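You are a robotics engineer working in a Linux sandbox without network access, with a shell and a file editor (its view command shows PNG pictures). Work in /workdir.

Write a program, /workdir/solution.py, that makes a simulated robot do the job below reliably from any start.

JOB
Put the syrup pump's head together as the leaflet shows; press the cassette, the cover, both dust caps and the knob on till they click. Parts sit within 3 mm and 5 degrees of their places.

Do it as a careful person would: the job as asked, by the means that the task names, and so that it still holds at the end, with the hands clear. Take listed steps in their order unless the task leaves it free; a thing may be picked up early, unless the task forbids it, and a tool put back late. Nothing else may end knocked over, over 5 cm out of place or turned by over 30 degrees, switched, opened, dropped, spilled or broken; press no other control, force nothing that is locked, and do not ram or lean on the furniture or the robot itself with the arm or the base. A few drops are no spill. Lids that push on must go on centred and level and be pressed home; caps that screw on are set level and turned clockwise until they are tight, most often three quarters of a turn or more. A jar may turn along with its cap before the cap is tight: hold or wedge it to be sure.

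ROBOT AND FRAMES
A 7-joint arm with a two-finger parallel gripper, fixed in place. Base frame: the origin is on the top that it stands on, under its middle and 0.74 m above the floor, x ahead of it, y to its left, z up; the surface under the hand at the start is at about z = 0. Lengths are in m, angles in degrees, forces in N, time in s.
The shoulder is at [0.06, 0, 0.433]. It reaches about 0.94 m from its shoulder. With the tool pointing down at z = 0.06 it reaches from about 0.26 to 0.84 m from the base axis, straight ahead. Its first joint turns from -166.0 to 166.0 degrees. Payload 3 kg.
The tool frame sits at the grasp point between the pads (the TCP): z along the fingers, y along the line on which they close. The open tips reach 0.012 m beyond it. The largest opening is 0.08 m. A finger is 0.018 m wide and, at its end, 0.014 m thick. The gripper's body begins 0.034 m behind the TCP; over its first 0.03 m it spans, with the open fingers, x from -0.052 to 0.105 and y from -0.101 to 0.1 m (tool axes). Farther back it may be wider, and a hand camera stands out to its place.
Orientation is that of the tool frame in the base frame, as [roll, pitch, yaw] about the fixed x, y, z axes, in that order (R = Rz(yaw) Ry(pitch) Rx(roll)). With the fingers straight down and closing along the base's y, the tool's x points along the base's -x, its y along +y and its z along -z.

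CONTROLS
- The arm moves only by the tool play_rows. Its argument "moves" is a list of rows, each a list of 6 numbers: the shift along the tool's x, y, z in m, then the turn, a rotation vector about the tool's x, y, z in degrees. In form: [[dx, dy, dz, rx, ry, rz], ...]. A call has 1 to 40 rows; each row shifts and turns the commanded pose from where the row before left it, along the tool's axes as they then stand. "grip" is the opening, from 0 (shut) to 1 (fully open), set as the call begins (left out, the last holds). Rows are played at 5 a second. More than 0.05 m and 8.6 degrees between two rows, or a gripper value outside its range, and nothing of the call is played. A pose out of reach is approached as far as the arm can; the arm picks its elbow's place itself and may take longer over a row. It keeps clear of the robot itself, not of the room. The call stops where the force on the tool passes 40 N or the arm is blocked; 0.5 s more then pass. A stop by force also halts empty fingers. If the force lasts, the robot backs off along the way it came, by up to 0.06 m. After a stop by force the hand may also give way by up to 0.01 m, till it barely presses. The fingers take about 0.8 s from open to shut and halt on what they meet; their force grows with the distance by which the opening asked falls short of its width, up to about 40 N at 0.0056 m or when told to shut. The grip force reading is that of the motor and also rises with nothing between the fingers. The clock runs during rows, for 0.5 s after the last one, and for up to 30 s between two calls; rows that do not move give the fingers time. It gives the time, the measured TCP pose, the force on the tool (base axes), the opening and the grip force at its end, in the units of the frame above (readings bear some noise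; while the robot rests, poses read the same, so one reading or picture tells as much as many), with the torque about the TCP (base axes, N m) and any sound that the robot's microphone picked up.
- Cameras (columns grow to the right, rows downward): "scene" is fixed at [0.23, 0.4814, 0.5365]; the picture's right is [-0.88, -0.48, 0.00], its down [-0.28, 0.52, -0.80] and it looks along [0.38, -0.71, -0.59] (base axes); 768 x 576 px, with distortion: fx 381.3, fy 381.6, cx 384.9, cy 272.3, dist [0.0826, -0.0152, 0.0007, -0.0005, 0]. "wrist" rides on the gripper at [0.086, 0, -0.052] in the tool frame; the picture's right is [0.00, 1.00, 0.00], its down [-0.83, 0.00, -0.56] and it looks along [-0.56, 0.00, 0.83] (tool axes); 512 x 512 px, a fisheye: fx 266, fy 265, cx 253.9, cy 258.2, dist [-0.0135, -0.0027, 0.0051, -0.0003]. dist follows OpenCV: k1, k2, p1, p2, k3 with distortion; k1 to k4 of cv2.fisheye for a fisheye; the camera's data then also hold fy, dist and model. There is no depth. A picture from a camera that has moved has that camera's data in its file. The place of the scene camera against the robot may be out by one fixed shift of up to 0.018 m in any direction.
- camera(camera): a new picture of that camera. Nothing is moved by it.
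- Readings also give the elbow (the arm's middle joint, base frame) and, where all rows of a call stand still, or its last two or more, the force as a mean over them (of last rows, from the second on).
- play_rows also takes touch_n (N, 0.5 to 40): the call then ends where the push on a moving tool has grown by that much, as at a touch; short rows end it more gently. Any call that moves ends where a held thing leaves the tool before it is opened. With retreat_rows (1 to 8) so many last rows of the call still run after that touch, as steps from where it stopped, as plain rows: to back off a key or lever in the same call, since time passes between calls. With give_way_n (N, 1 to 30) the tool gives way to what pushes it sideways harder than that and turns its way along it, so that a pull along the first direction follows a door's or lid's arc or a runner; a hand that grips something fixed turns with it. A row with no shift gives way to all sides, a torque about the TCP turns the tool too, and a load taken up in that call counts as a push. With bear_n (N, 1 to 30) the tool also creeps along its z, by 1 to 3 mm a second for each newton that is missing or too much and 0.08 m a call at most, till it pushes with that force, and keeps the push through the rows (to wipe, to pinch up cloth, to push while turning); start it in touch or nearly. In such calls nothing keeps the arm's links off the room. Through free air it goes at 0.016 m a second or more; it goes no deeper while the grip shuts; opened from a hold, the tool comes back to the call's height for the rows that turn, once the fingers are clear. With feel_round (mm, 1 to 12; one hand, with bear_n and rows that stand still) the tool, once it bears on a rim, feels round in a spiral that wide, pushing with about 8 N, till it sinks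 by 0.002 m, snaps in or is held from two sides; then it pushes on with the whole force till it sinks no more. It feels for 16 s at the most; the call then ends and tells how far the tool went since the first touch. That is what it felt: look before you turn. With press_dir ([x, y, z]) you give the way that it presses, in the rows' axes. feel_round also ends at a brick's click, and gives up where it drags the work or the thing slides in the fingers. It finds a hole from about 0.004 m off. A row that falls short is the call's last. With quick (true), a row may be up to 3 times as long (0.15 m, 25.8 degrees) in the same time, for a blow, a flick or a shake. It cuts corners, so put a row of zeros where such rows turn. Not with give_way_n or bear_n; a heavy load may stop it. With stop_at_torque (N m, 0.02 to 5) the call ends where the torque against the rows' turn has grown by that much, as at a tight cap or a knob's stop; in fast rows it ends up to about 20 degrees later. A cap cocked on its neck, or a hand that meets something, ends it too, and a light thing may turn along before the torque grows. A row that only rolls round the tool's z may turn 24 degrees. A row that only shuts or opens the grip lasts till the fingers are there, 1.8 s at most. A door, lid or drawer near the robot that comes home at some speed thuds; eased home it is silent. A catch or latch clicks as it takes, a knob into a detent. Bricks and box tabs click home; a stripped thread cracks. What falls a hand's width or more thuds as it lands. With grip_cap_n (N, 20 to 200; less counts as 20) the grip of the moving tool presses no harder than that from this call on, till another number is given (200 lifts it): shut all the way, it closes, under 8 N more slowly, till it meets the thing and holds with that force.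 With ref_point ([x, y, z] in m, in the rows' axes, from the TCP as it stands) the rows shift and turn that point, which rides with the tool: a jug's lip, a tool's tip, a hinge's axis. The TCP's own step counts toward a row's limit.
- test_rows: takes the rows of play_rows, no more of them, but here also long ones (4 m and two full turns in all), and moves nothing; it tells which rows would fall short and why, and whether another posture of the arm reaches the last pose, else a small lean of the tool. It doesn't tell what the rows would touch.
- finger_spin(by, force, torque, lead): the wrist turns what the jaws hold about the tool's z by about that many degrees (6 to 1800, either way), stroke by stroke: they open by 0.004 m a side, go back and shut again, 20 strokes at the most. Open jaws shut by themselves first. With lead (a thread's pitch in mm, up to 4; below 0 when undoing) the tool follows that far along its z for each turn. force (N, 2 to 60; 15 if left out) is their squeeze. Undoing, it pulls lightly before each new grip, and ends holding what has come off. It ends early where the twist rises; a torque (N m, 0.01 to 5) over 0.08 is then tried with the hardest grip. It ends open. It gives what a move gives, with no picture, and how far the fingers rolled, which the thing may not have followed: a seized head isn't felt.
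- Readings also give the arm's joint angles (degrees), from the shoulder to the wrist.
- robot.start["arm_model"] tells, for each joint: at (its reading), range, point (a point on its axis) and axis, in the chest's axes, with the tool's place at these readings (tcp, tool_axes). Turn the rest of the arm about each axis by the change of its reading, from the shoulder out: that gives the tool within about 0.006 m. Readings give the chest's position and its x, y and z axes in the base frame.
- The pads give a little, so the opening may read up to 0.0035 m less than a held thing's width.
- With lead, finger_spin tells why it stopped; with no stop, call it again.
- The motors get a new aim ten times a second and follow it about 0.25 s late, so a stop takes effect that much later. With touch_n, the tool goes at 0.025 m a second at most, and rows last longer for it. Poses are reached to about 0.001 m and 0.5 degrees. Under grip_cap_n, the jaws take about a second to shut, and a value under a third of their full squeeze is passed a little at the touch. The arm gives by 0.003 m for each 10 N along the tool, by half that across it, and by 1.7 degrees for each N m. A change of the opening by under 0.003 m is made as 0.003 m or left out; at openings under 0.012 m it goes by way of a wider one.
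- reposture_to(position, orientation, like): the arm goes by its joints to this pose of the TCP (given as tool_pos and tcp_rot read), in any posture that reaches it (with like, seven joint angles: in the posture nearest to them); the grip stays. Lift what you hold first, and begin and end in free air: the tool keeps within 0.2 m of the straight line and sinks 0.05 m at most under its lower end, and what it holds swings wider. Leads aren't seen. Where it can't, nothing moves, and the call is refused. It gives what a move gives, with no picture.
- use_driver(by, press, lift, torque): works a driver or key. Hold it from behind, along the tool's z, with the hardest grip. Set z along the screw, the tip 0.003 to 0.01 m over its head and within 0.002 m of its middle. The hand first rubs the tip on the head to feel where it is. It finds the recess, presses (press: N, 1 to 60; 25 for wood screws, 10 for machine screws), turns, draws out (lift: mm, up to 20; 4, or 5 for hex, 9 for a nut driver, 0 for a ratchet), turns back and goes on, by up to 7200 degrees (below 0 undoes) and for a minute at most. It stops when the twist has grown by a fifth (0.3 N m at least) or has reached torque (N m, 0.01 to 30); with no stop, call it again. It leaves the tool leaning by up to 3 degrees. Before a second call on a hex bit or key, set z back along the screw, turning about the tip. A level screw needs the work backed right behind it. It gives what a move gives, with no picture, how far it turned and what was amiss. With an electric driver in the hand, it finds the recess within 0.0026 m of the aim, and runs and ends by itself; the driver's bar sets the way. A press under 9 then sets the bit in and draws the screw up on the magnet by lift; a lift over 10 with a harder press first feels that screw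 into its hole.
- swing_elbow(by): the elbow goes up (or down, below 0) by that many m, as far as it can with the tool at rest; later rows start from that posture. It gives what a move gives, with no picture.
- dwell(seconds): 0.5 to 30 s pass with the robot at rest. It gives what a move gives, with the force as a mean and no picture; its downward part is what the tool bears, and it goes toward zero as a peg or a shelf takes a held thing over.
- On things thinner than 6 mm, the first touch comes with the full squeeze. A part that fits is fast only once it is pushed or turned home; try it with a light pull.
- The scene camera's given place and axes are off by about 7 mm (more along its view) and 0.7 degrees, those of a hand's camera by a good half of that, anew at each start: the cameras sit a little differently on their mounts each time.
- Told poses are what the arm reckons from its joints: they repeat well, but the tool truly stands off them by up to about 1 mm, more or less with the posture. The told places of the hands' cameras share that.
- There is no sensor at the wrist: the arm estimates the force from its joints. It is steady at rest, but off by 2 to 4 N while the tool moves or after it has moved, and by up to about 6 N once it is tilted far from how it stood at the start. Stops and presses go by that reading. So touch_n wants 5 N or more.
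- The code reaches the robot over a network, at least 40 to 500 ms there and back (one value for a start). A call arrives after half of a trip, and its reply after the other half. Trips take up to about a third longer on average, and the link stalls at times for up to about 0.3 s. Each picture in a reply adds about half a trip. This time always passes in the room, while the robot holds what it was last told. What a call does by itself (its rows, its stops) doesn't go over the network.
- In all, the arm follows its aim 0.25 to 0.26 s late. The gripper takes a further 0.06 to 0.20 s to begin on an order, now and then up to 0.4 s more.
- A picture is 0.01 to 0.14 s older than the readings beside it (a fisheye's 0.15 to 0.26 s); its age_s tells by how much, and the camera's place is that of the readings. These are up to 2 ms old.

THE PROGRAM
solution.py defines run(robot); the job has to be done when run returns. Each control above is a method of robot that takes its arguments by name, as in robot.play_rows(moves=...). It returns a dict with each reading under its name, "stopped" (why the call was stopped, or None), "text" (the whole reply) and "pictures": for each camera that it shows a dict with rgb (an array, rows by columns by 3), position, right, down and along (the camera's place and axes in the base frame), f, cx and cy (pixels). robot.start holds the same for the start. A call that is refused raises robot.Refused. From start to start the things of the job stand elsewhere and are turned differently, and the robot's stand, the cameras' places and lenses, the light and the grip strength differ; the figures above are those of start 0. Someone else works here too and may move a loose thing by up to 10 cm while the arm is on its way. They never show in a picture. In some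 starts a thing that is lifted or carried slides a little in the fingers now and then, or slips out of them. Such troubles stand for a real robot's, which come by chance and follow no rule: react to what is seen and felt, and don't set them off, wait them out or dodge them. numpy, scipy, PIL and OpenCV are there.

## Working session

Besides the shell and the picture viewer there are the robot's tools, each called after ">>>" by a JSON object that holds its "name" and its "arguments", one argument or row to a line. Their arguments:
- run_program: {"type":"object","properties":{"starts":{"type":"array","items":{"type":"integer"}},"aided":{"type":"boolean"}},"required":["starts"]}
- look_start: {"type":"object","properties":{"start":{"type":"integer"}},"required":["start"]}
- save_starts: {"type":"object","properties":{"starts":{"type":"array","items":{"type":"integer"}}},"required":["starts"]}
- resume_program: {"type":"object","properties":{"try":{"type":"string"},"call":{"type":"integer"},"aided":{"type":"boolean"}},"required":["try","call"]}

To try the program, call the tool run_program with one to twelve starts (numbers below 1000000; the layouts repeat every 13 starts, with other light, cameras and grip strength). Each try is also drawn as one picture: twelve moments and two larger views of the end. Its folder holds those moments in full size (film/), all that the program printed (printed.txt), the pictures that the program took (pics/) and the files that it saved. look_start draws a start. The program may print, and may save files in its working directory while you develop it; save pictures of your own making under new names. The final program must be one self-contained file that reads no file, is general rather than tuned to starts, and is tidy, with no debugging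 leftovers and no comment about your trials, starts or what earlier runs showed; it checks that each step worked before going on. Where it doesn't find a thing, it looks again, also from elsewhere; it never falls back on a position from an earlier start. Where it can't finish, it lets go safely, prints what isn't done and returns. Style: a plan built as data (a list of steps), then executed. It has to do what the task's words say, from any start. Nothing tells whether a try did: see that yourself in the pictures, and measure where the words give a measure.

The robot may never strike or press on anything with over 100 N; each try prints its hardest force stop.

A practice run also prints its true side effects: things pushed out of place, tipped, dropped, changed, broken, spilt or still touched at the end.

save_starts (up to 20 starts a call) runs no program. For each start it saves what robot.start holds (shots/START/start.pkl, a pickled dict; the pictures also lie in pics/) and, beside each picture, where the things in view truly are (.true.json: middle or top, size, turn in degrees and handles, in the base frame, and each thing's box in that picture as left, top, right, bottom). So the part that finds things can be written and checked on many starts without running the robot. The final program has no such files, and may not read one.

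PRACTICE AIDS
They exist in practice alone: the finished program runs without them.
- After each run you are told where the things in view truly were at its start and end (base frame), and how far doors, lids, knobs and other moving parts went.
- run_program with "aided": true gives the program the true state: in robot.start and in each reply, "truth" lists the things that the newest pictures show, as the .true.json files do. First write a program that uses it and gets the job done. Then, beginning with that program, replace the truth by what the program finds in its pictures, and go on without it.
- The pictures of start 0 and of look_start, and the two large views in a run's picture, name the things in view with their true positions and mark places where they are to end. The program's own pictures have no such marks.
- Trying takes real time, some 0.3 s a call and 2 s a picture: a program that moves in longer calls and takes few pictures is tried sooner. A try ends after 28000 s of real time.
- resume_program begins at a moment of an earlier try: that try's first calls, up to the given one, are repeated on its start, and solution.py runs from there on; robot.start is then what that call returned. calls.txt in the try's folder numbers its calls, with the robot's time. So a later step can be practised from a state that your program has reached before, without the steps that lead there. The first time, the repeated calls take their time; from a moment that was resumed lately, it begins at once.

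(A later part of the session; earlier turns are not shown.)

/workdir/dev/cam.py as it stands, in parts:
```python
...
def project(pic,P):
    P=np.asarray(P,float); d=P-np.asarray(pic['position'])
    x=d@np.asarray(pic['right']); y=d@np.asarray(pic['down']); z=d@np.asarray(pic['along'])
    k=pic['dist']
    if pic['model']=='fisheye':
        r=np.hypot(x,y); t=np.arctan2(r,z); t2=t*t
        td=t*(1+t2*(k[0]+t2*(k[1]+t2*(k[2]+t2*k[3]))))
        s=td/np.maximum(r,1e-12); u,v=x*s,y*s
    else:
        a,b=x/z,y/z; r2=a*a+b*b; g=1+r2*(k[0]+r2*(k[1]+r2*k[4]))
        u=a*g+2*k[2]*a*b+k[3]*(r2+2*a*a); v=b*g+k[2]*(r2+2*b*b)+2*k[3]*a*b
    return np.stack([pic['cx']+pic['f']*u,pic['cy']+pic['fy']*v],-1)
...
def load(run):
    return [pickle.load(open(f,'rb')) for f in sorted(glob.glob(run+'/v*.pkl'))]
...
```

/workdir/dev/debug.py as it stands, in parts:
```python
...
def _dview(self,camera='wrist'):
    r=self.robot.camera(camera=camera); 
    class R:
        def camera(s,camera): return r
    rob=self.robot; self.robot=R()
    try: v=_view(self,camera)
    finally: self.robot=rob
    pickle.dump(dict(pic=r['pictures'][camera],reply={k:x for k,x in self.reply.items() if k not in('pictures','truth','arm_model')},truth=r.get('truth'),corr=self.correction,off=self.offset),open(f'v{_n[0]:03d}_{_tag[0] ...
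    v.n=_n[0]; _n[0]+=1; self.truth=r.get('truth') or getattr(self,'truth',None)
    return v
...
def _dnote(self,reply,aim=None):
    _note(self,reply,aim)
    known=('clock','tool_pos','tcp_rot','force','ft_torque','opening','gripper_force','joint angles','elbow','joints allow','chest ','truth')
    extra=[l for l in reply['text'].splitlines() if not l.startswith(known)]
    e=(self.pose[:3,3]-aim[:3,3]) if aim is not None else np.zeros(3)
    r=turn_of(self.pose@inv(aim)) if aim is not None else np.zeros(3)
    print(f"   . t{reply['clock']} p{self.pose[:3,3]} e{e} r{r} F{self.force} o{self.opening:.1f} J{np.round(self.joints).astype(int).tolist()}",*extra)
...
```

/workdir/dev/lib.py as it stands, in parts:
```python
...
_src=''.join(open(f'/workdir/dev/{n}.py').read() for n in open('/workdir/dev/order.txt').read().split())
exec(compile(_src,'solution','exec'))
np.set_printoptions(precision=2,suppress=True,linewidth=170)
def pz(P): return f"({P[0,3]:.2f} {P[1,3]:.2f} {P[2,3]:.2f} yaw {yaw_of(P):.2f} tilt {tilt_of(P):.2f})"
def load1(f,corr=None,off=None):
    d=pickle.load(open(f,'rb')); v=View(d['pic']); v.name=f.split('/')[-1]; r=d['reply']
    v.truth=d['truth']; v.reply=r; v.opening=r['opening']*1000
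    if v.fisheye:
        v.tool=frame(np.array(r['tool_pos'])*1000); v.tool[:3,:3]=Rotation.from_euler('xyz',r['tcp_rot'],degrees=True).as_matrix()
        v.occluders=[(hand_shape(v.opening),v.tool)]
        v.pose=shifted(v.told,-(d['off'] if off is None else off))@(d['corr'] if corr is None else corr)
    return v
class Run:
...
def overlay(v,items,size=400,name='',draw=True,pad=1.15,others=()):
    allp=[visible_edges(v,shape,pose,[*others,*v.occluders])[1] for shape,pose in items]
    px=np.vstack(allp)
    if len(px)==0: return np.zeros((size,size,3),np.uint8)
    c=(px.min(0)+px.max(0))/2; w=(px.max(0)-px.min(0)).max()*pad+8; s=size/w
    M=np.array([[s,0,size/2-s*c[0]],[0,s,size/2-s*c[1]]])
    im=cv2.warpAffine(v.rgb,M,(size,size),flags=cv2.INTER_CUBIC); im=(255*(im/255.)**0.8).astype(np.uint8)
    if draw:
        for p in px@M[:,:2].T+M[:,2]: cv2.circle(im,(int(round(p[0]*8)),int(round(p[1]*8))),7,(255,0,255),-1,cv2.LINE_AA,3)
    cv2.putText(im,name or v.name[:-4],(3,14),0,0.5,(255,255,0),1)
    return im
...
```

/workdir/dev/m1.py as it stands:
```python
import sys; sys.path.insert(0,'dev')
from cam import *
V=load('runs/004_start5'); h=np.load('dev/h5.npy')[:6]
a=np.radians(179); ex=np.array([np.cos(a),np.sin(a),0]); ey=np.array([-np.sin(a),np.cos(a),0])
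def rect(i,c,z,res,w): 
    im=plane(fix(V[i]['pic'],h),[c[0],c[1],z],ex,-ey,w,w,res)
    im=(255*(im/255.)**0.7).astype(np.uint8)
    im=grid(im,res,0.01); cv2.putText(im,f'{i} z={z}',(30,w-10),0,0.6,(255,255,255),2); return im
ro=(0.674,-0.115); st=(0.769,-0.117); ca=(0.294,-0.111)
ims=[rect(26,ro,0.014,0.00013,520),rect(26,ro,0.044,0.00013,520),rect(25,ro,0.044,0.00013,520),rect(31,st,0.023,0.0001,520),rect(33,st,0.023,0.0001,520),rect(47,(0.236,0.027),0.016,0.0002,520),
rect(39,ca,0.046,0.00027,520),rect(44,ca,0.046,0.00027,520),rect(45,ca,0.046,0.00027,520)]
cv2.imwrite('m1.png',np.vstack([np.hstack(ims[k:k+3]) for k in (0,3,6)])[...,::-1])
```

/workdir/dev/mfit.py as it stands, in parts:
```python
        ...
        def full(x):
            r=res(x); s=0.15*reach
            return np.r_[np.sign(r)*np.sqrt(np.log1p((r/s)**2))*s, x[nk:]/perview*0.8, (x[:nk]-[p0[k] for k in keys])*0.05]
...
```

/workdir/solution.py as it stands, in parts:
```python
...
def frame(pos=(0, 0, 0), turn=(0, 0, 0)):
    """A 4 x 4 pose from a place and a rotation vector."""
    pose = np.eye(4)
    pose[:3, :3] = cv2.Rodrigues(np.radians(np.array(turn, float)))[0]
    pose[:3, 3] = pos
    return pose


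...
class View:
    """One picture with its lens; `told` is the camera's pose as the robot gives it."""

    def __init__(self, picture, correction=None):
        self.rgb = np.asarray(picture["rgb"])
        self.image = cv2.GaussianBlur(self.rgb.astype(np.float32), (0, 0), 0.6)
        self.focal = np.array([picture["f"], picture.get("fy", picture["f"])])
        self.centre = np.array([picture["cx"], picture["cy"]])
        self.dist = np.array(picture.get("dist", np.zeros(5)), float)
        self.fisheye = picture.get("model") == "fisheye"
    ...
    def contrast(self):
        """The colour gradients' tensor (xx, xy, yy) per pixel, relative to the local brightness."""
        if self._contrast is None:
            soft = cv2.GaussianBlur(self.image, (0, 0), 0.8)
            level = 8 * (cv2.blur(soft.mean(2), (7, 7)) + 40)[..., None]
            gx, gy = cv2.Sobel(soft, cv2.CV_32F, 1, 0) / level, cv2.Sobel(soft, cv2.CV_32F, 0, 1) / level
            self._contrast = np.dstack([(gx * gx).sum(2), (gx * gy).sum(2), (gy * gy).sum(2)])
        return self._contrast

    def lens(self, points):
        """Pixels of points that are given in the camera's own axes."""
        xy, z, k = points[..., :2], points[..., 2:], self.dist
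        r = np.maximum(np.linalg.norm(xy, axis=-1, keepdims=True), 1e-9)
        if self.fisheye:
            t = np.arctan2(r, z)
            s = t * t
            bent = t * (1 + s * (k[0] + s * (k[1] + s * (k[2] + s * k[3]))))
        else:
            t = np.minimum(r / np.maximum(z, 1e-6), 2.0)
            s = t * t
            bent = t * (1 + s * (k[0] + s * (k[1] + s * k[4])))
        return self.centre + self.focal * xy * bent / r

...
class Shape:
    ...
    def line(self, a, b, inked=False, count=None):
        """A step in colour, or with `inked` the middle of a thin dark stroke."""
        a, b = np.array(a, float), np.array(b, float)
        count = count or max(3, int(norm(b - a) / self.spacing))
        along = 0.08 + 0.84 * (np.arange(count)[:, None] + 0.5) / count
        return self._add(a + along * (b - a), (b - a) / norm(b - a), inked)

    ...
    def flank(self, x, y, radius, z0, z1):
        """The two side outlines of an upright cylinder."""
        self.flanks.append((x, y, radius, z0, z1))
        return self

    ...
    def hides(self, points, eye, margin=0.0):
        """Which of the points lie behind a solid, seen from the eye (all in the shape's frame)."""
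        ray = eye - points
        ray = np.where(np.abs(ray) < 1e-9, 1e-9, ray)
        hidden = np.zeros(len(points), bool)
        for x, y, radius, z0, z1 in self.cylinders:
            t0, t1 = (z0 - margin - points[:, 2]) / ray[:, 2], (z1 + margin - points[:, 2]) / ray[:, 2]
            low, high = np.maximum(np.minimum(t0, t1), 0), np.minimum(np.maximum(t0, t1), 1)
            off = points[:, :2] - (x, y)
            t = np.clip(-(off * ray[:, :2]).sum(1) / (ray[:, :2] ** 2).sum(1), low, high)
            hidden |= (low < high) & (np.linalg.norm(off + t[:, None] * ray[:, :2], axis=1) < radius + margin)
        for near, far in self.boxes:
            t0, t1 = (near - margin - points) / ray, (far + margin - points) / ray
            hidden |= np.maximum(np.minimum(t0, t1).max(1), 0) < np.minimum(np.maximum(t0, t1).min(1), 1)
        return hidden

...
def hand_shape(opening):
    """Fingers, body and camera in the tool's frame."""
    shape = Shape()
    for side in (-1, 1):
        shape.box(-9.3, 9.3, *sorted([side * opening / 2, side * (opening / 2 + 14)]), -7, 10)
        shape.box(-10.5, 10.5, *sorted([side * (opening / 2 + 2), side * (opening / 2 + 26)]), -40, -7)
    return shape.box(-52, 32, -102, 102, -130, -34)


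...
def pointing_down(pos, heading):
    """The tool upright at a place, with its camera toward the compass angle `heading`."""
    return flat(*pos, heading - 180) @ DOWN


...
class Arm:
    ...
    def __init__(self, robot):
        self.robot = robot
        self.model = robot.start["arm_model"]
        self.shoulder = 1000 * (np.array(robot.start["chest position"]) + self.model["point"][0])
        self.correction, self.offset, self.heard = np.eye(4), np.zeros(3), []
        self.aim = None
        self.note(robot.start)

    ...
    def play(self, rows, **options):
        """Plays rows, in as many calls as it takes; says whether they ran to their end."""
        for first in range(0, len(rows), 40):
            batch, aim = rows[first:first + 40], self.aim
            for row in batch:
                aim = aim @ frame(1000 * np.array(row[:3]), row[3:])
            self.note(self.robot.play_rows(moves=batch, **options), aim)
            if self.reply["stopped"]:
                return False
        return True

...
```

View /workdir/m1.png

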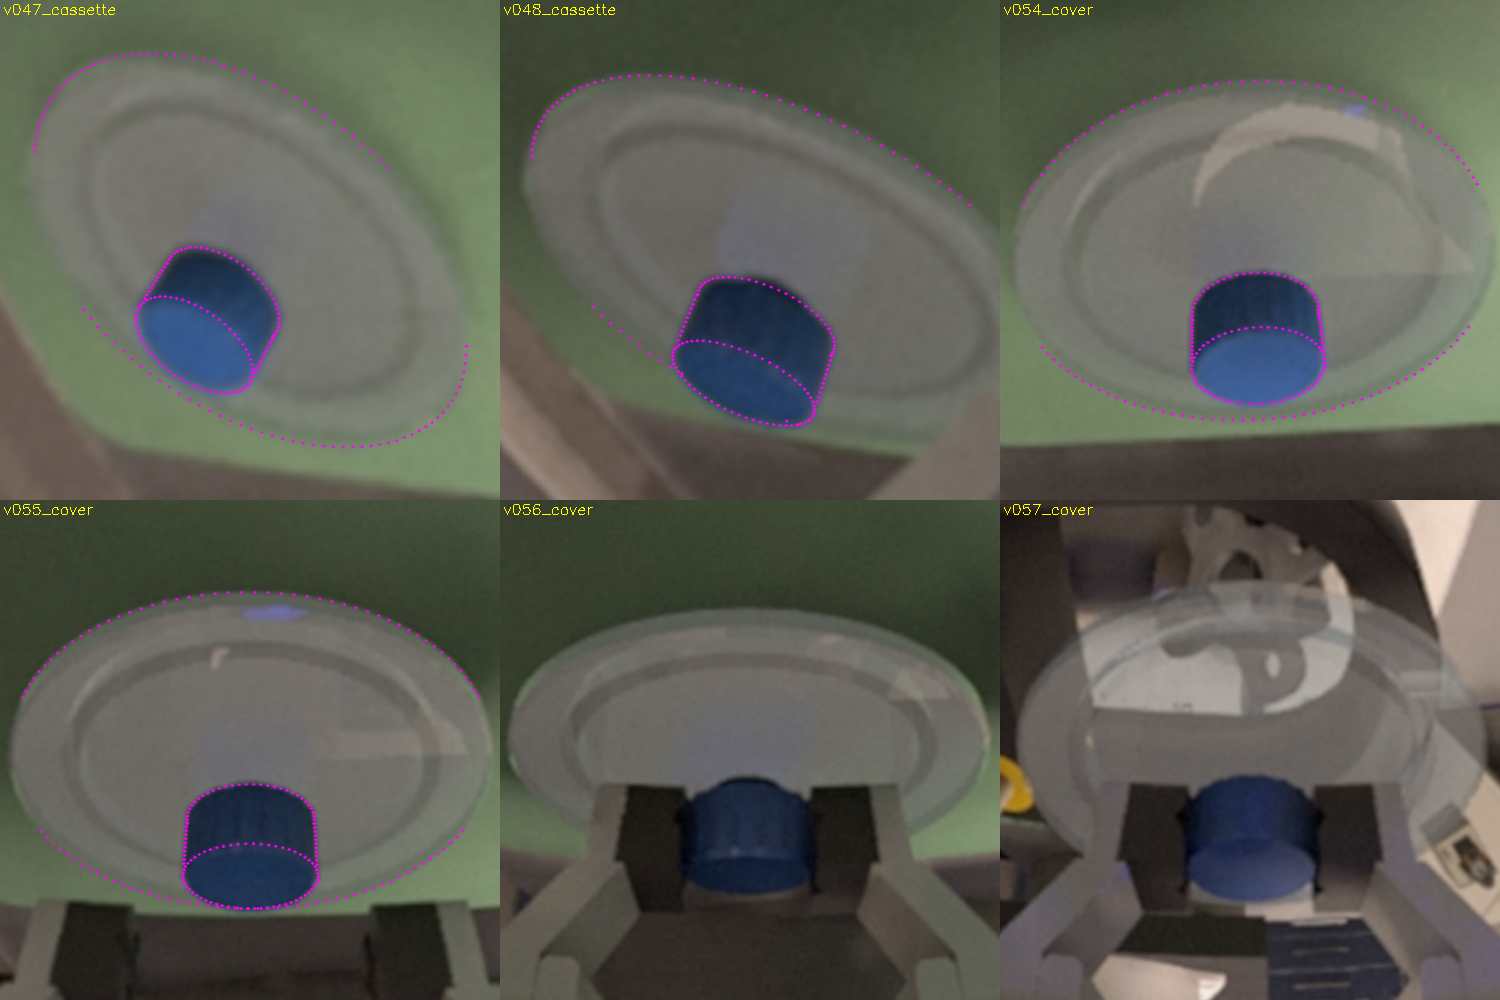

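```bash
cd /workdir; mkdir -p dev/old; cp dev/v_*.py dev/debug.py dev/old/; mv dev/e?.py dev/d?.py dev/t?.py dev/m1.py dev/ba0.py dev/old/ 
cat > dev/v_core.py <<'E'
"""Puts the syrup pump's head together in the leaflet's order.

The hand camera finds each part and its seat by laying outline models over its pictures. PLAN lists the
steps and Job carries them out. Lengths are in mm and angles in degrees; only the robot's calls use metres.
"""
from dataclasses import dataclass
from functools import cached_property

import cv2
import numpy as np
from scipy.spatial.transform import Rotation


class Setback(Exception):
    """Something went other than planned, and the step may be tried again."""


# ---------------------------------------------------------------- frames

UP = np.array([0.0, 0.0, 1.0])


def frame(pos=(0, 0, 0), turn=(0, 0, 0)):
    """A 4 x 4 pose from a place and a rotation vector."""
    pose = np.eye(4)
    pose[:3, :3] = cv2.Rodrigues(np.radians(np.array(turn, float)))[0]
    pose[:3, 3] = pos
    return pose


def flat(x=0.0, y=0.0, z=0.0, yaw=0.0):
    return frame((x, y, z), (0, 0, yaw))


def inv(pose):
    return np.linalg.inv(pose)


def apply(pose, points):
    return np.asarray(points, float) @ pose[:3, :3].T + pose[:3, 3]


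def shifted(pose, shift):
    return frame(shift) @ pose


def raised(pose, height):
    return shifted(pose, height * UP)


def turned(pose, turn):
    """The pose turned about its own origin, by a rotation vector in the base's axes."""
    return frame(pose[:3, 3], turn) @ frame(-pose[:3, 3]) @ pose


def turn_of(pose):
    return Rotation.from_matrix(pose[:3, :3]).as_rotvec(degrees=True)


def yaw_of(pose):
    return np.degrees(np.arctan2(pose[1, 0] - pose[0, 1], pose[0, 0] + pose[1, 1]))


def tilt_of(pose):
    return np.degrees(np.arccos(np.clip(pose[2, 2], -1, 1)))


def toward(angle):
    return np.array([np.cos(np.radians(angle)), np.sin(np.radians(angle)), 0.0])


def wrap(angle, period=360.0):
    return (angle + period / 2) % period - period / 2


def norm(vector):
    return float(np.linalg.norm(vector))


def apart(a, b):
    """The level distance between two poses."""
    return norm(a[:2, 3] - b[:2, 3])


def square_of_shifts(half, step):
    line = np.arange(-round(half / step), round(half / step) + 1) * step
    x, y = np.meshgrid(line, line)
    return np.c_[x.ravel(), y.ravel(), np.zeros(x.size)]


def disc_of_shifts(radius, step):
    shifts = square_of_shifts(radius, step)
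    return shifts[np.linalg.norm(shifts, axis=1) <= radius + step / 2]


# ---------------------------------------------------------------- pictures

PLAIN, GREEN, RED, YELLOW, BLUE = range(5)


class View:
    """One picture with its lens; `told` is the camera's pose as the robot gives it."""

    def __init__(self, picture):
        self.rgb = np.asarray(picture["rgb"])
        self.image = cv2.GaussianBlur(self.rgb.astype(np.float32), (0, 0), 0.6)
        self.focal = np.array([picture["f"], picture.get("fy", picture["f"])])
        self.centre = np.array([picture["cx"], picture["cy"]])
        self.dist = np.array(picture.get("dist", np.zeros(5)), float)
        self.fisheye = picture.get("model") == "fisheye"
        u, _, vt = np.linalg.svd(np.column_stack([picture[k] for k in ("right", "down", "along")]))
        self.told = frame(1000 * np.array(picture["position"]))
        self.told[:3, :3] = u @ vt
        self.pose, self.tool, self.occluders, self.contrasts = self.told, None, [], {}

    @property
    def eye(self):
        return self.pose[:3, 3]

    @cached_property
    def colours(self):
        r, g, b = np.moveaxis(np.log(self.image + 8), 2, 0)
        red, blue = r - g, b - g
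        tests = [red > 0.45, (blue < -0.45) & (red > -0.08), (blue > 0.1) & (blue - red > 0.45), red + blue < -0.26]
        return np.select(tests, [RED, YELLOW, BLUE, GREEN], PLAIN)

    def contrast(self, blur):
        """The colour gradients' tensor (xx, xy, yy) per pixel, relative to the local brightness."""
        blur = max(0.8, round(2.5 * blur) / 2.5)
        if blur not in self.contrasts:
            soft = cv2.GaussianBlur(self.image, (0, 0), blur)
            level = 8 * (cv2.blur(soft.mean(2), (7, 7)) + 40)[..., None] * 1.3 / np.hypot(blur, 1)
            gx, gy = cv2.Sobel(soft, cv2.CV_32F, 1, 0) / level, cv2.Sobel(soft, cv2.CV_32F, 0, 1) / level
            self.contrasts[blur] = np.dstack([(gx * gx).sum(2), (gx * gy).sum(2), (gy * gy).sum(2)])
        return self.contrasts[blur]

    def lens(self, points):
        """Pixels of points that are given in the camera's own axes."""
        xy, z, k = points[..., :2], points[..., 2:], self.dist
        r = np.maximum(np.linalg.norm(xy, axis=-1, keepdims=True), 1e-9)
        if self.fisheye:
            t = np.arctan2(r, z)
            s = t * t
            bent = t * (1 + s * (k[0] + s * (k[1] + s * (k[2] + s * k[3]))))
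        else:
            t = np.minimum(r / np.maximum(z, 1e-6), 2.0)
            s = t * t
            bent = t * (1 + s * (k[0] + s * (k[1] + s * k[4])))
        return self.centre + self.focal * xy * bent / r

    def project(self, points):
        return self.lens(apply(inv(self.pose), points))

    def inside(self, pixels):
        height, width = self.rgb.shape[:2]
        u, v = pixels[..., 0], pixels[..., 1]
        ok = (u > 4) & (u < width - 5) & (v > 4) & (v < height - 5)
        if self.fisheye:
            ok &= np.linalg.norm((pixels - self.centre) / self.focal, axis=-1) < 1.03
        return ok

    def sees(self, points, others=()):
        """Which points are in the picture, and behind neither the hand nor one of the (shape, pose) given."""
        seen = self.inside(self.project(points))
        for shape, pose in (*self.occluders, *others):
            back = inv(pose)
            seen &= ~shape.hides(apply(back, points), apply(back, self.eye), 0.8)
        return seen

    def sample(self, pixels, image):
        pixels = pixels.astype(np.float32)
        return cv2.remap(image, pixels[..., 0], pixels[..., 1], cv2.INTER_LINEAR, borderMode=cv2.BORDER_REPLICATE)

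    def colour_at(self, points):
        """The colour class that the picture shows at each point; -1 outside it."""
        pixels = self.project(points)
        inside = self.inside(pixels)
        u, v = np.moveaxis(np.rint(pixels * inside[..., None]).astype(int), -1, 0)
        return np.where(inside, self.colours[v, u], -1)


# ---------------------------------------------------------------- outline models

class Shape:
    """The edges and colours that a thing shows in a picture, and the solids that it is made of."""

    def __init__(self, spacing=1.0):
        self.spacing = spacing
        self.points, self.tangents, self.inked = np.zeros((0, 3)), np.zeros((0, 3)), np.zeros(0, bool)
        self.spots, self.tints = np.zeros((0, 3)), np.zeros(0, int)
        self.flanks, self.cylinders, self.boxes = [], [], []

    def edge(self, points, tangents, inked=False):
        self.points = np.vstack([self.points, points])
        self.tangents = np.vstack([self.tangents, np.broadcast_to(tangents, points.shape)])
        self.inked = np.r_[self.inked, np.full(len(points), inked)]
        return self

    def ring(self, x, y, z, radius, start=0, end=360, count=None):
        count = count or max(8, int(np.radians(end - start) * radius / self.spacing))
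        a = np.radians(start + (end - start) * (np.arange(count) + 0.5) / count)
        c, s = np.cos(a), np.sin(a)
        return self.edge(np.c_[x + radius * c, y + radius * s, np.full(count, z)], np.c_[-s, c, 0 * c])

    def line(self, a, b, inked=False):
        """A step in colour, or with `inked` the middle of a thin dark stroke."""
        a, b = np.array(a, float), np.array(b, float)
        count = max(3, int(norm(b - a) / self.spacing))
        along = 0.08 + 0.84 * (np.arange(count)[:, None] + 0.5) / count
        return self.edge(a + along * (b - a), (b - a) / norm(b - a), inked)

    def rectangle(self, x0, x1, y0, y1, z):
        corners = [(x0, y0, z), (x1, y0, z), (x1, y1, z), (x0, y1, z)]
        for i in range(4):
            self.line(corners[i - 1], corners[i])
        return self

    def flank(self, x, y, radius, z0, z1):
        """The two side outlines of an upright cylinder."""
        self.flanks.append((x, y, radius, z0, z1))
        return self

    def tint(self, colour, x, y, z, radius, count=4):
        """Spots on a circle that have this colour."""
        spots = [np.array([x, y, z]) + radius * toward(360 * k / count) for k in range(count)]
        self.spots, self.tints = np.vstack([self.spots, spots]), np.r_[self.tints, [colour] * count]
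        return self

    def cylinder(self, x, y, radius, z0, z1):
        self.cylinders.append((x, y, radius, z0, z1))
        return self

    def box(self, x0, x1, y0, y1, z0, z1):
        self.boxes.append((np.array([x0, y0, z0], float), np.array([x1, y1, z1], float)))
        return self

    @cached_property
    def hull(self):
        """Points on the solids' end faces, close enough for no finger to pass between them."""
        points = []
        for x, y, radius, *ends in self.cylinders:
            for r in np.arange(radius, 0, -9):
                angles = np.linspace(0, 360, 6 + int(r), endpoint=False)
                points += [np.array([x, y, z]) + r * toward(a) for a in angles for z in ends]
        for near, far in self.boxes:
            xs, ys = (np.linspace(a, b, 2 + int((b - a) / 10)) for a, b in zip(near[:2], far[:2]))
            points += [(x, y, z) for x in xs for y in ys for z in (near[2], far[2])]
        return np.array(points)

    def hides(self, points, eye, margin=0.0):
        """Which of the points lie behind a solid, seen from the eye (all in the shape's frame)."""
        ray = eye - points
        ray = np.where(np.abs(ray) < 1e-9, 1e-9, ray)
        hidden = np.zeros(len(points), bool)
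        for x, y, radius, z0, z1 in self.cylinders:
            t0, t1 = (z0 - margin - points[:, 2]) / ray[:, 2], (z1 + margin - points[:, 2]) / ray[:, 2]
            low, high = np.maximum(np.minimum(t0, t1), 0), np.minimum(np.maximum(t0, t1), 1)
            off = points[:, :2] - (x, y)
            t = np.clip(-(off * ray[:, :2]).sum(1) / (ray[:, :2] ** 2).sum(1), low, high)
            hidden |= (low < high) & (np.linalg.norm(off + t[:, None] * ray[:, :2], axis=1) < radius + margin)
        for near, far in self.boxes:
            t0, t1 = (near - margin - points) / ray, (far + margin - points) / ray
            hidden |= np.maximum(np.minimum(t0, t1).max(1), 0) < np.minimum(np.maximum(t0, t1).min(1), 1)
        return hidden

    def strikes(self, pose, points, margin):
        """Whether the shape, let down from above to this pose, would come that near to one of the points."""
        back = inv(pose)
        return bool(self.hides(apply(back, points), apply(back, pose[:3, 3] - 1e6 * UP), margin).any())

    def outline(self, eye):
        """Points, tangents and kinds of the edges that face the eye."""
        points, tangents, inked = [self.points], [self.tangents], [self.inked]
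        for x, y, radius, z0, z1 in self.flanks:
            heights = np.linspace(z0, z1, max(3, round((z1 - z0) / self.spacing)))[:, None] * UP
            away = eye[:2] - (x, y)
            spread = np.arccos(min(1.0, radius / max(norm(away), 1e-6)))
            for angle in np.degrees(np.arctan2(away[1], away[0]) + np.array([-spread, spread])):
                points.append(heights + (x, y, 0) + radius * toward(angle))
                tangents.append(np.tile(UP, (len(heights), 1)))
                inked.append(np.zeros(len(heights), bool))
        points = np.vstack(points)
        seen = ~self.hides(points, eye, -0.25)
        return points[seen], np.vstack(tangents)[seen], np.concatenate(inked)[seen]
E
cat > dev/v_fit.py <<'E'


# ---------------------------------------------------------------- laying models over pictures

def visible_edges(view, shape, pose, others=()):
    """The shape's edges in this view: points in its own frame, their pixels, pixel normals and kinds."""
    points, tangents, inked = shape.outline(apply(inv(pose), view.eye))
    world = apply(pose, points)
    pixels = view.project(world)
    along = view.project(apply(pose, points + 0.2 * tangents)) - pixels
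    length = np.linalg.norm(along, axis=1)
    seen = view.sees(world, others) & (length > 0.03 * view.focal[0] / np.linalg.norm(world - view.eye, axis=1))
    normals = along[:, ::-1] * (1, -1) / np.maximum(length, 1e-9)[:, None]
    return points[seen], pixels[seen], normals[seen], inked[seen]


def match(view, shape, pose, others, reach):
    """Pairs the shape's visible edge points with the picture's nearest edges, and says how clear these are."""
    points, pixels, normals, inked = visible_edges(view, shape, pose, others)
    if not len(points):
        return points, pixels, normals, np.zeros(0)
    steps = np.arange(-reach - 2, reach + 2.01, 0.5)
    across = pixels[:, None] + steps[None, :, None] * normals[:, None]
    side = (normals[:, ::-1] * (1, -1))[:, None]
    profile = sum(view.sample(across + k * side, view.image) for k in (-1, 0, 1)) / 3
    level = profile.mean((1, 2))[:, None] + 40
    slope = np.linalg.norm(profile[:, 4:-2] - profile[:, 2:-4], axis=2) / level
    dip = (profile[:, 6:] + profile[:, :-6] - 2 * profile[:, 3:-3]).mean(2) / level
    strength, steps = np.where(inked[:, None], dip, slope), steps[4:-4]
    before, peak, after = strength[:, :-2], strength[:, 1:-1], strength[:, 2:]
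    merit = np.where((peak >= before) & (peak > after), peak, 0) * np.exp(-(steps / reach) ** 2)
    best = np.arange(len(points)), merit.argmax(1)
    before, peak, after = before[best], peak[best], after[best]
    offsets = steps[best[1]] + 0.25 * (before - after) / np.minimum(before - 2 * peak + after, -1e-9)
    clear = np.clip((peak - 0.015) / 0.06, 0, 1) * (merit[best] > 0)
    return points, pixels + np.where(clear > 0, offsets, 0)[:, None] * normals, normals, clear


def misfit(view, camera, pose, pairs):
    points, found, normals, _ = pairs
    return ((view.lens(apply(inv(camera) @ pose, points)) - found) * normals).sum(1)


def solve(residuals, clear, start, spread, scale):
    """Robust Gauss-Newton on pixel residuals; `spread` is each unknown's prior doubt, 0 to keep it fixed."""
    x, free = start.copy(), np.flatnonzero(spread)
    for _ in range(3):
        r = residuals(x)
        slopes = np.column_stack([(residuals(x + 0.01 * np.eye(len(x))[i]) - r) / 0.01 for i in free])
        weight = clear / (1 + (r / scale) ** 2) ** 2
        prior = 1 / spread[free] ** 2
        x[free] -= np.linalg.solve(slopes.T @ (weight[:, None] * slopes) + np.diag(prior),
                                   slopes.T @ (weight * r) + prior * x[free])
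    return x


def agreement(view, shape, pose, others=()):
    """The share of the shape's visible edges that the picture shows just there."""
    pairs = match(view, shape, pose, others, 2)
    if len(pairs[0]) < 12:
        return 0.0
    return float(np.mean(np.minimum(2 * pairs[3], 1) * (np.abs(misfit(view, view.pose, pose, pairs)) < 0.9)))


def fit(views, shape, guess, spread, others=(), axes=None):
    """Refines a pose on the pictures' edges. `spread` is the doubt in shift and turn, in its own or the given axes."""
    x, spread = np.zeros(6), np.array(spread, float)
    pivot = guess if axes is None else shifted(axes, guess[:3, 3] - axes[:3, 3])

    def pose_at(x):
        return pivot @ frame(x[:3], x[3:]) @ inv(pivot) @ guess

    def residuals(x):
        return np.concatenate([misfit(v, v.pose, pose_at(x), p) for v, p in zip(views, pairs)])

    for reach in (4, 3, 2, 2):
        pairs = [match(view, shape, pose_at(x), others, reach) for view in views]
        clear = np.concatenate([p[3] for p in pairs])
        if len(clear) < 12:
            return guess
        x = solve(residuals, clear, x, spread, 0.45 * reach)
    return pose_at(x)


def search(view, shape, guess, shifts, grain, yaws=(0,), others=(), tinted=False):
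    """Tries the guess at every shift and yaw; gives the score and the pose that lie best on the picture's edges."""
    best = (0.0, guess)
    blur = 0.6 * grain * view.focal[0] / norm(guess[:3, 3] - view.eye)
    for yaw in yaws:
        pose, tried = turned(guess, yaw * UP), shifts
        if tinted:
            right = view.colour_at(apply(pose, shape.spots)[None] + shifts[:, None]) == shape.tints
            tried = shifts[right.mean(1) > 0.7]
            if not len(tried):
                continue
        points, _, normals, _ = visible_edges(view, shape, pose, others)
        if len(points) < 20:
            continue
        pick = np.linspace(0, len(points) - 1, min(len(points), 70)).astype(int)
        nx, ny = normals[pick].T
        pixels = view.project(apply(pose, points[pick])[None] + tried[:, None])
        xx, xy, yy = np.moveaxis(view.sample(pixels, view.contrast(blur)), 2, 0)
        across = np.sqrt(np.maximum(xx * nx * nx + 2 * xy * nx * ny + yy * ny * ny, 0))
        along = np.sqrt(np.maximum(xx * ny * ny - 2 * xy * nx * ny + yy * nx * nx, 0))
        score = (np.maximum(across - along, 0) / (across + 0.025)).mean(1)
        if score.max() > best[0]:
            best = (float(score.max()), shifted(pose, tried[score.argmax()]))
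    return best


def home_in(view, shape, guess, radius, yaw, others=()):
    """The pose within that radius and yaw of the guess that suits the picture best."""
    for grain in ((radius / 7, radius / 35) if radius > 4 else (radius / 5,)):
        guess = search(view, shape, guess, disc_of_shifts(radius, grain), grain,
                       np.unique(np.linspace(-yaw, yaw, 7)), others)[1]
        radius, yaw = grain, yaw / 4
    return fit([view], shape, guess, (3, 3, 1, 0, 0, 3 if yaw else 0), others, axes=np.eye(4))
E
cat > dev/v_parts.py <<'E'


# ---------------------------------------------------------------- the pump's parts

MAT_HALF, MAT_TOP = np.array([330.0, 150.0]), 10.0
DRIVE_HALF, DRIVE_MIDDLE, DRIVE_TOP = np.array([100.0, 70.0]), np.array([23.0, -11.5, 0.0]), 72.3
SPINDLE = (92.0, -48.0)
PIN = 14.14
CORNERS = ((1, 1), (-1, 1), (-1, -1), (1, -1))
PORT_X, PORT_Y = 31.0, -51.0


def drive_shape():
    """Its frame lies on the top at the shaft, x toward the display and y toward the back."""
    shape = Shape().rectangle(72.1, 112.2, 18.15, 40.05, 0).ring(0, 0, 0.2, 11.1)
    for angle in range(-45, 226, 30):
        shape.line((*SPINDLE, 0) + 15.7 * toward(angle), (*SPINDLE, 0) + 18.3 * toward(angle), inked=True)
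    for x in (-36.15, -32.2, -25.8, 39.1):
        shape.line((x, -73.5, 0), (x, -68, 0), inked=True)
    shape.line((37, -66.9, 0), (42, -66.9, 0), inked=True)
    shape.cylinder(-55, 0, 3, 0, 44).cylinder(55, 0, 4, 0, 44).cylinder(*SPINDLE, 3, 0, 12)
    return shape.box(-3.5, 3.5, -3.5, 3.5, 0, 30).box(-77, 123, -81.5, 58.5, MAT_TOP - DRIVE_TOP, -0.5)


def rotor_shape():
    shape = Shape().ring(0, 0, 4.3, 28, count=100).rectangle(-3.7, 3.7, -3.7, 3.7, 34).flank(0, 0, 7.4, 14, 30)
    for sx, sy in CORNERS:
        shape.flank(sx * PIN, sy * PIN, 2.4, 10, 25).ring(sx * PIN, sy * PIN, 29, 1.65, count=12)
        shape.cylinder(sx * PIN, sy * PIN, 2.4, 4, 29)
    return shape.cylinder(0, 0, 7.4, 4, 33.8).cylinder(0, 0, 28, 0, 4.3).tint(BLUE, 0, 0, 4.3, 22, 8)


def roller_shape():
    shape = Shape(0.7).ring(0, 0, 18, 7.85).ring(0, 0, 18, 2.7).ring(0, 0, 0, 7.85).flank(0, 0, 7.85, 1, 17)
    return shape.cylinder(0, 0, 7.85, 0, 18).tint(PLAIN, 0, 0, 18, 5.3)


def star_shape():
    """The arm at +x +y is the pointed one."""
    shape = Shape(0.8).ring(0, 0, 4, 8.3).ring(PIN, PIN, 4, 7.5, 50, 135)
    shape.line((19.4, 8.8, 4), (23.2, 13.6, 4)).line((23.2, 14.2, 4), (19.2, 19.8, 4))
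    for k, (sx, sy) in enumerate(CORNERS):
        if k:
            shape.ring(sx * PIN, sy * PIN, 4, 7.5, 90 * k - 45, 90 * k + 135)
        shape.line((sx * 3.7, sy * 14.3, 4), (sx * 8.8, sy * 19.4, 4))
        shape.line((sx * 14.3, sy * 3.7, 4), (sx * 19.4, sy * 8.8, 4))
        shape.ring(sx * PIN, sy * PIN, 4, 2.85).cylinder(sx * PIN, sy * PIN, 7.5, 0, 4)
    return shape.cylinder(0, 0, 14.5, 0, 4).tint(PLAIN, 0, 0, 4, 11.5, 8)


def cassette_shape():
    """Its frame lies under the middle between the ears; the red port is at -x."""
    shape = Shape(1.5).ring(0, 0, 38, 43.9, 0, 180).ring(0, 0, 38, 34, 0, 180)
    shape.line((-22, -60, 38), (22, -60, 38)).line((-30, -41, 38), (30, -41, 38))
    for side, bore, colour in ((-1, 3.05, RED), (1, 4.05, YELLOW)):
        shape.line((side * 43.9, -10, 38), (side * 43.9, -55, 38)).line((side * 34, 0, 38), (side * 34, -40, 38))
        shape.ring(side * 55, 0, 38, 8.7, -10 - 90 * side, 190 - 90 * side).ring(side * 55, 0, 38, bore, count=20)
        shape.ring(side * PORT_X, PORT_Y, 38.4, 8.95, count=48).tint(colour, side * PORT_X, PORT_Y, 38.4, 6.3, 6)
        shape.cylinder(side * PORT_X, PORT_Y, 3.5, 38, 50).cylinder(side * 55, 0, 8.7, 0, 38)
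        shape.box(side * 39 - 4.9, side * 39 + 4.9, -60, 0, 0, 38)
    for angle in range(6, 180, 12):
        shape.cylinder(*39 * toward(angle)[:2], 4.9, 0, 38)
    return shape.box(-43.9, 43.9, -60, -41, 0, 38).tint(PLAIN, 0, -50.5, 38, 6, 2)


def cover_shape():
    """Only its blue grip shows well."""
    shape = Shape(0.8).ring(0, 0, 25.6, 10.7).ring(0, 0, 14.4, 10.7).flank(0, 0, 10.7, 15, 25)
    return shape.cylinder(0, 0, 10.7, 14.4, 25.6).cylinder(0, 0, 42, 0, 9.6).tint(BLUE, 0, 0, 25.6, 6.5)


def cap_shape(colour):
    shape = Shape(0.7).ring(0, 0, 16.8, 6.95).ring(0, 0, 0, 6.9).flank(0, 0, 6.9, 1, 15.5)
    return shape.cylinder(0, 0, 6.9, 0, 16.8).tint(colour, 0, 0, 16.8, 3.5)


def knob_shape():
    """Its sides mirror the room, so only its top face counts."""
    shape = Shape(0.7).ring(0, 0, 18.3, 10.55).tint(PLAIN, 0, 0, 18.3, 6)
    return shape.cylinder(0, 0, 10.55, 0, 18.3).cylinder(0, 0, 12, 0, 3)


def leaflet_room():
    """The room behind the mat, in the mat's frame, where the leaflet leans back on its stand."""
    shape = Shape()
    for k in range(6):
        shape.box(-60, 560, 186 + 17 * k, 195 + 17 * k, 0, 45 * k + 35)
    return shape


@dataclass(frozen=True, eq=False)
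class Hold:
    """A way to take a part: the TCP's place on it, its width there, and the headings of the hand's camera."""
    point: tuple
    width: float
    headings: tuple = tuple(range(0, 360, 15))
    cost: float = 0.0


@dataclass(frozen=True, eq=False)
class Kind:
    """A sort of part. After a turn by `period` it looks much the same; a round one has 0."""
    name: str
    shape: Shape
    radius: float
    holds: tuple = ()
    period: float = 0.0
    keyed: bool = False
    stands_at: float = 0.0

    @property
    def grain(self):
        return max(1.1, self.radius / 22)

    @property
    def yaw_step(self):
        return np.degrees(2 * self.grain / self.radius) if self.period else 0.0


SQUARE = (0, 90, 180, 270)
DRIVE = Kind("drive", drive_shape(), 120, period=360)
ROTOR = Kind("rotor", rotor_shape(), 28, (Hold((0, 0, 28), 14.8, SQUARE),), period=90)
ROLLER = Kind("roller", roller_shape(), 8, (Hold((0, 0, 16), 15.7),))
STAR = Kind("star plate", star_shape(), 27, (Hold((0, 0, 11), 36, SQUARE),), period=90, keyed=True, stands_at=4.5)
CASSETTE = Kind("cassette", cassette_shape(), 60, (Hold((0, -50.5, 35), 19, (0, 180)),
                                                   Hold((-39, -24, 38), 10, (90, 270), cost=3),
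                                                   Hold((39, -24, 38), 10, (90, 270), cost=3)), period=360, keyed=True)
COVER = Kind("cover", cover_shape(), 11, (Hold((0, 0, 26), 21.4),))
RED_CAP = Kind("red cap", cap_shape(RED), 7, (Hold((0, 0, 16), 14),))
YELLOW_CAP = Kind("yellow cap", cap_shape(YELLOW), 7, (Hold((0, 0, 16), 14),))
KNOB = Kind("knob", knob_shape(), 12, (Hold((0, 0, 17), 22.5),))


# ---------------------------------------------------------------- the plan

@dataclass(frozen=True, eq=False)
class Step:
    """One part goes onto `base`, at `seat` in that one's frame, sliding on by `depth`.

    `facing` is the heading, in the same frame, from which the hand's camera sees the seat best.
    """
    title: str
    kind: Kind
    base: Kind
    seat: tuple
    depth: float
    facing: float
    clicks: bool = False


PLAN = [
    Step("rotor onto the shaft", ROTOR, DRIVE, (0, 0, 0.3), 29.5, 180),
    Step("first roller onto its pin", ROLLER, ROTOR, (PIN, PIN, 4.3), 25, 45),
    Step("second roller onto its pin", ROLLER, ROTOR, (-PIN, PIN, 4.3), 25, 135),
    Step("third roller onto its pin", ROLLER, ROTOR, (-PIN, -PIN, 4.3), 25, 225),
    Step("fourth roller onto its pin", ROLLER, ROTOR, (PIN, -PIN, 4.3), 25, 315),
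    Step("star plate over the pins", STAR, ROTOR, (0, 0, 22.3), 12, 180),
    Step("cassette onto the posts", CASSETTE, DRIVE, (0, 0, 0), 44, 180, clicks=True),
    Step("cover onto the cassette", COVER, CASSETTE, (0, 0, 31.7), 6.5, 270, clicks=True),
    Step("red cap onto the red port", RED_CAP, CASSETTE, (-PORT_X, PORT_Y, 38.4), 12, 225, clicks=True),
    Step("yellow cap onto the yellow port", YELLOW_CAP, CASSETTE, (PORT_X, PORT_Y, 38.4), 12, 315, clicks=True),
    Step("knob onto the spindle", KNOB, DRIVE, (*SPINDLE, 0.3), 12, 0, clicks=True),
]
E
cat > dev/v_arm.py <<'E'


# ---------------------------------------------------------------- the arm

DOWN = frame(turn=(0, 180, 0))
STILL = [0.0] * 6
TIP = 12.1                      # how far the fingertips reach beyond the TCP
FOLDED, STRETCHED = 214, 700    # the wrist's least and greatest distance from the shoulder
STAND = Shape().box(100, 145, -130, 215, 70, 100)


def pointing_down(pos, heading):
    """The tool upright at a place, with its camera toward the compass angle `heading`."""
    return flat(*pos, heading - 180) @ DOWN


def hand_shape(opening):
    """Fingers, body and camera in the tool's frame."""
    shape = Shape()
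    for side in (-1, 1):
        shape.box(-9.2, 9.2, *sorted([side * opening / 2, side * (opening / 2 + 14)]), -7, TIP - 1)
        shape.box(-10.5, 10.5, *sorted([side * (opening / 2 + 2), side * (opening / 2 + 26)]), -40, -7)
    return shape.box(-35, 35, -105, 105, -200, -35)


CAMERA_BODY = Shape().box(35, 95, -15, 15, -200, -62).box(70, 115, -25, 25, -100, -39)


class Arm:
    """Moves and pictures in the base frame. It keeps the commanded pose, `aim`, which the rows start from."""

    def __init__(self, robot):
        self.robot = robot
        model = robot.start["arm_model"]
        self.shoulder = 1000 * (np.array(robot.start["chest position"]) + model["point"][0])
        self.roll_range = model["range"][6]
        self.mount_error, self.told_offset, self.clicks = np.eye(4), np.zeros(3), 0
        self.note(robot.start)

    def note(self, reply, aim=None):
        self.pose = frame(1000 * np.array(reply["tool_pos"]))
        self.pose[:3, :3] = Rotation.from_euler("xyz", reply["tcp_rot"], degrees=True).as_matrix()
        self.opening, self.force = 1000 * reply["opening"], np.array(reply["force"], float)
        self.joints, self.stopped = np.array(reply["joint angles"], float), reply["stopped"]
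        self.aim = self.pose if aim is None or self.stopped else aim
        self.clicks += "click" in reply["text"].lower()

    def play(self, rows, **options):
        """Plays rows, in as many calls as it takes; says whether they ran to their end."""
        for first in range(0, len(rows), 40):
            batch, aim = rows[first:first + 40], self.aim
            for row in batch:
                aim = aim @ frame(1000 * np.array(row[:3]), row[3:])
            self.note(self.robot.play_rows(moves=batch, **options), aim)
            if self.stopped:
                return False
        return True

    def go(self, *poses, pace=25.0, rest=2, **options):
        """Goes straight from pose to pose, by `pace` mm a row at the most; a pose given twice is a pause."""
        rows, at = [], self.aim
        for pose in poses:
            shift, spin = pose[:3, 3] - at[:3, 3], turn_of(inv(at) @ pose)
            count = int(np.ceil(max(norm(shift) / pace, norm(spin) / 8, 0.01)))
            for _ in range(count):
                move = frame(at[:3, :3].T @ shift / count, spin / count)
                rows.append([float(v) for v in (*move[:3, 3] / 1000, *spin / count)])
                at = at @ move
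        return self.play(rows + [STILL] * rest, **options)

    def settle(self, goal):
        """Comes down to the goal again and again, aiming off by the last error, till the joints stop close to it."""
        aim = goal
        for _ in range(5):
            self.go(raised(aim, 6), aim, pace=6)
            error, twist = self.pose[:3, 3] - goal[:3, 3], turn_of(self.pose @ inv(goal))
            if self.stopped or norm(error) > 4:
                raise Setback("something is in the way above the seat")
            if norm(error[:2]) < 0.3 and norm(twist) < 0.4:
                return
            aim = turned(shifted(aim, -0.7 * error), -0.6 * twist)

    def grip(self, width):
        self.play([STILL] * 5, grip=float(np.clip(width / 80, 0, 1)))

    def lift_elbow(self):
        """Brings the elbow back up where it has drifted to the side."""
        if abs(self.joints[2]) > 25 and self.span(self.pose) > 300:
            self.note(self.robot.swing_elbow(by=0.2))

    def view(self, camera="wrist"):
        view = View(self.robot.camera(camera=camera)["pictures"][camera])
        if camera == "wrist":
            view.tool, view.occluders = self.pose, [(hand_shape(self.opening), self.pose)]
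            view.pose = shifted(view.told, -self.told_offset) @ self.mount_error
        return view

    def outward(self, pose):
        """The compass angle from the shoulder to the pose."""
        return np.degrees(np.arctan2(*(pose[:2, 3] - self.shoulder[:2])[::-1]))

    def span(self, pose):
        """How far the wrist is from the shoulder at this pose, with the elbow up."""
        back, out = -pose[:3, 2], toward(self.outward(pose))
        out = out - back * (out @ back)
        return norm(pose[:3, 3] + 207 * back - 88 * out / norm(out) - self.shoulder)

    def eased(self, pose):
        """The pose, leaning as far as the arm needs to get there."""
        axis = toward(self.outward(pose) + (90 if self.span(pose) < FOLDED else -90))
        for _ in range(45):
            if FOLDED <= self.span(pose) <= STRETCHED:
                break
            pose = turned(pose, axis)
        return pose

    def bearing(self, pose):
        """Splits the tool's attitude into the last joint's turn from its middle, a heading to match, and a lean."""
        axis = np.cross(UP, -pose[:3, 2])
        lean = axis / max(norm(axis), 1e-9) * tilt_of(pose @ DOWN)
        middle = self.outward(pose) + 180 - np.mean(self.roll_range)
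        roll = wrap(yaw_of(turned(pose, -lean) @ DOWN) + 180 - middle)
        return roll, middle + roll, lean

    def can_face(self, pose):
        return abs(self.bearing(pose)[0]) < np.ptp(self.roll_range) / 2 - 9
E
cat > dev/v_bench.py <<'E'


# ---------------------------------------------------------------- what lies where

TILE = 30.0


@dataclass(eq=False)
class Part:
    kind: Kind
    pose: np.ndarray
    quality: float = 1.0


def biggest_patch(mask, points):
    """The points of the mask's largest connected patch, and the middle, sizes and yaw of a rectangle round them."""
    count, labels, stats, _ = cv2.connectedComponentsWithStats(mask.astype(np.uint8))
    if count < 2:
        return None
    patch = points[labels == 1 + stats[1:, cv2.CC_STAT_AREA].argmax()]
    middle, sizes, yaw = cv2.minAreaRect(patch[:, :2].astype(np.float32))
    return np.array(middle), np.array(sorted(sizes, reverse=True)), yaw + 90 * (sizes[0] < sizes[1])


def ground_grid(centre, half, step):
    points = square_of_shifts(half, step) + (*centre, MAT_TOP)
    return points.reshape(round(len(points) ** 0.5), -1, 3)


def find_mat(view, least):
    """The green mat's pose, if the view shows at least that share of its length and width."""
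    points = ground_grid((300, 0), 900, 4)
    green = (view.colour_at(points) == GREEN).astype(np.uint8)
    patch = biggest_patch(cv2.morphologyEx(green, cv2.MORPH_OPEN, np.ones((3, 3))), points)
    if patch and np.all(patch[1] > 2 * least * MAT_HALF) and np.all(patch[1] < 2.5 * MAT_HALF):
        return flat(*patch[0], MAT_TOP, patch[2])
    return None


def find_drive(view, mat, others=()):
    """The drive's pose: it is the largest thing on the mat, and its print tells which way round it stands."""
    points = ground_grid(mat[:2, 3], 400, 4)
    on_mat = np.all(np.abs(apply(inv(mat), points)[..., :2]) < MAT_HALF - 8, axis=2)
    solid = on_mat & view.sees(points.reshape(-1, 3)).reshape(on_mat.shape) & (view.colour_at(points) != GREEN)
    solid = cv2.morphologyEx(solid.astype(np.uint8), cv2.MORPH_CLOSE, np.ones((3, 3)))
    patch = biggest_patch(cv2.morphologyEx(solid, cv2.MORPH_OPEN, np.ones((13, 13))), points)
    if patch is None:
        return None
    middle = view.eye[:2] + (patch[0] - view.eye[:2]) * (view.eye[2] - DRIVE_TOP) / (view.eye[2] - MAT_TOP)
    outline = drive_shape().rectangle(*np.ravel(DRIVE_MIDDLE[:2, None] + np.outer(DRIVE_HALF, (-1, 1))), -1)
    best = (0.45, None)
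    for quarter in SQUARE:
        guess = flat(*middle, DRIVE_TOP, patch[2] + quarter) @ frame(-DRIVE_MIDDLE)
        guess = search(view, outline, guess, disc_of_shifts(45, 2.5), 2.5, range(-8, 9, 2))[1]
        pose = home_in(view, DRIVE.shape, guess, 8, 3)
        quality = agreement(view, DRIVE.shape, pose, others)
        print('  drive', pz(pose), round(quality, 2))  #D
        if quality > best[0]:
            best = (quality, shifted(pose, (DRIVE_TOP - pose[2, 3]) * UP))
    return best[1]


class Bench:
    """The mat, the drive, the parts that are on it (by step, in their base's frame) and the loose ones."""

    def __init__(self):
        self.mat = self.drive = None
        self.built, self.loose = {}, []
        self.leaflet = leaflet_room()

    def pose_of(self, kind):
        if kind is DRIVE:
            return self.drive
        return next(self.pose_of(step.base) @ seat for step, seat in self.built.items() if step.kind is kind)

    def assembly(self, but=None):
        things = [(DRIVE, self.drive), *((s.kind, self.pose_of(s.base) @ seat) for s, seat in self.built.items())]
        return [(kind.shape, pose) for kind, pose in things if kind is not but]

    def obstacles(self, but=None):
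        """Points on all that the hand has to keep clear of."""
        things = [(STAND, np.eye(4))] + [(part.kind.shape, part.pose) for part in self.loose if part is not but]
        if self.drive is not None:
            things += [(self.leaflet, self.mat), *self.assembly()]
        points = np.vstack([apply(pose, shape.hull) for shape, pose in things])
        return points[points[:, 2] > MAT_TOP + 2]

    def support(self, point):
        """The height of the surface under a point."""
        if np.all(np.abs(apply(inv(self.drive), point) - DRIVE_MIDDLE)[:2] < DRIVE_HALF):
            return DRIVE_TOP
        return MAT_TOP if np.all(np.abs(apply(inv(self.mat), point))[:2] < MAT_HALF) else 0.0

    def spot(self, view, kind, tiles):
        """The loose parts of this kind that the view shows on these tiles."""
        others = self.assembly() + [(p.kind.shape, p.pose) for p in self.loose if p.kind.radius > kind.radius]
        yaws = np.arange(0, kind.period, kind.yaw_step) if kind.period else (0,)
        shifts, hits, found = square_of_shifts(TILE / 2, kind.grain), [], []
        for tile in tiles:
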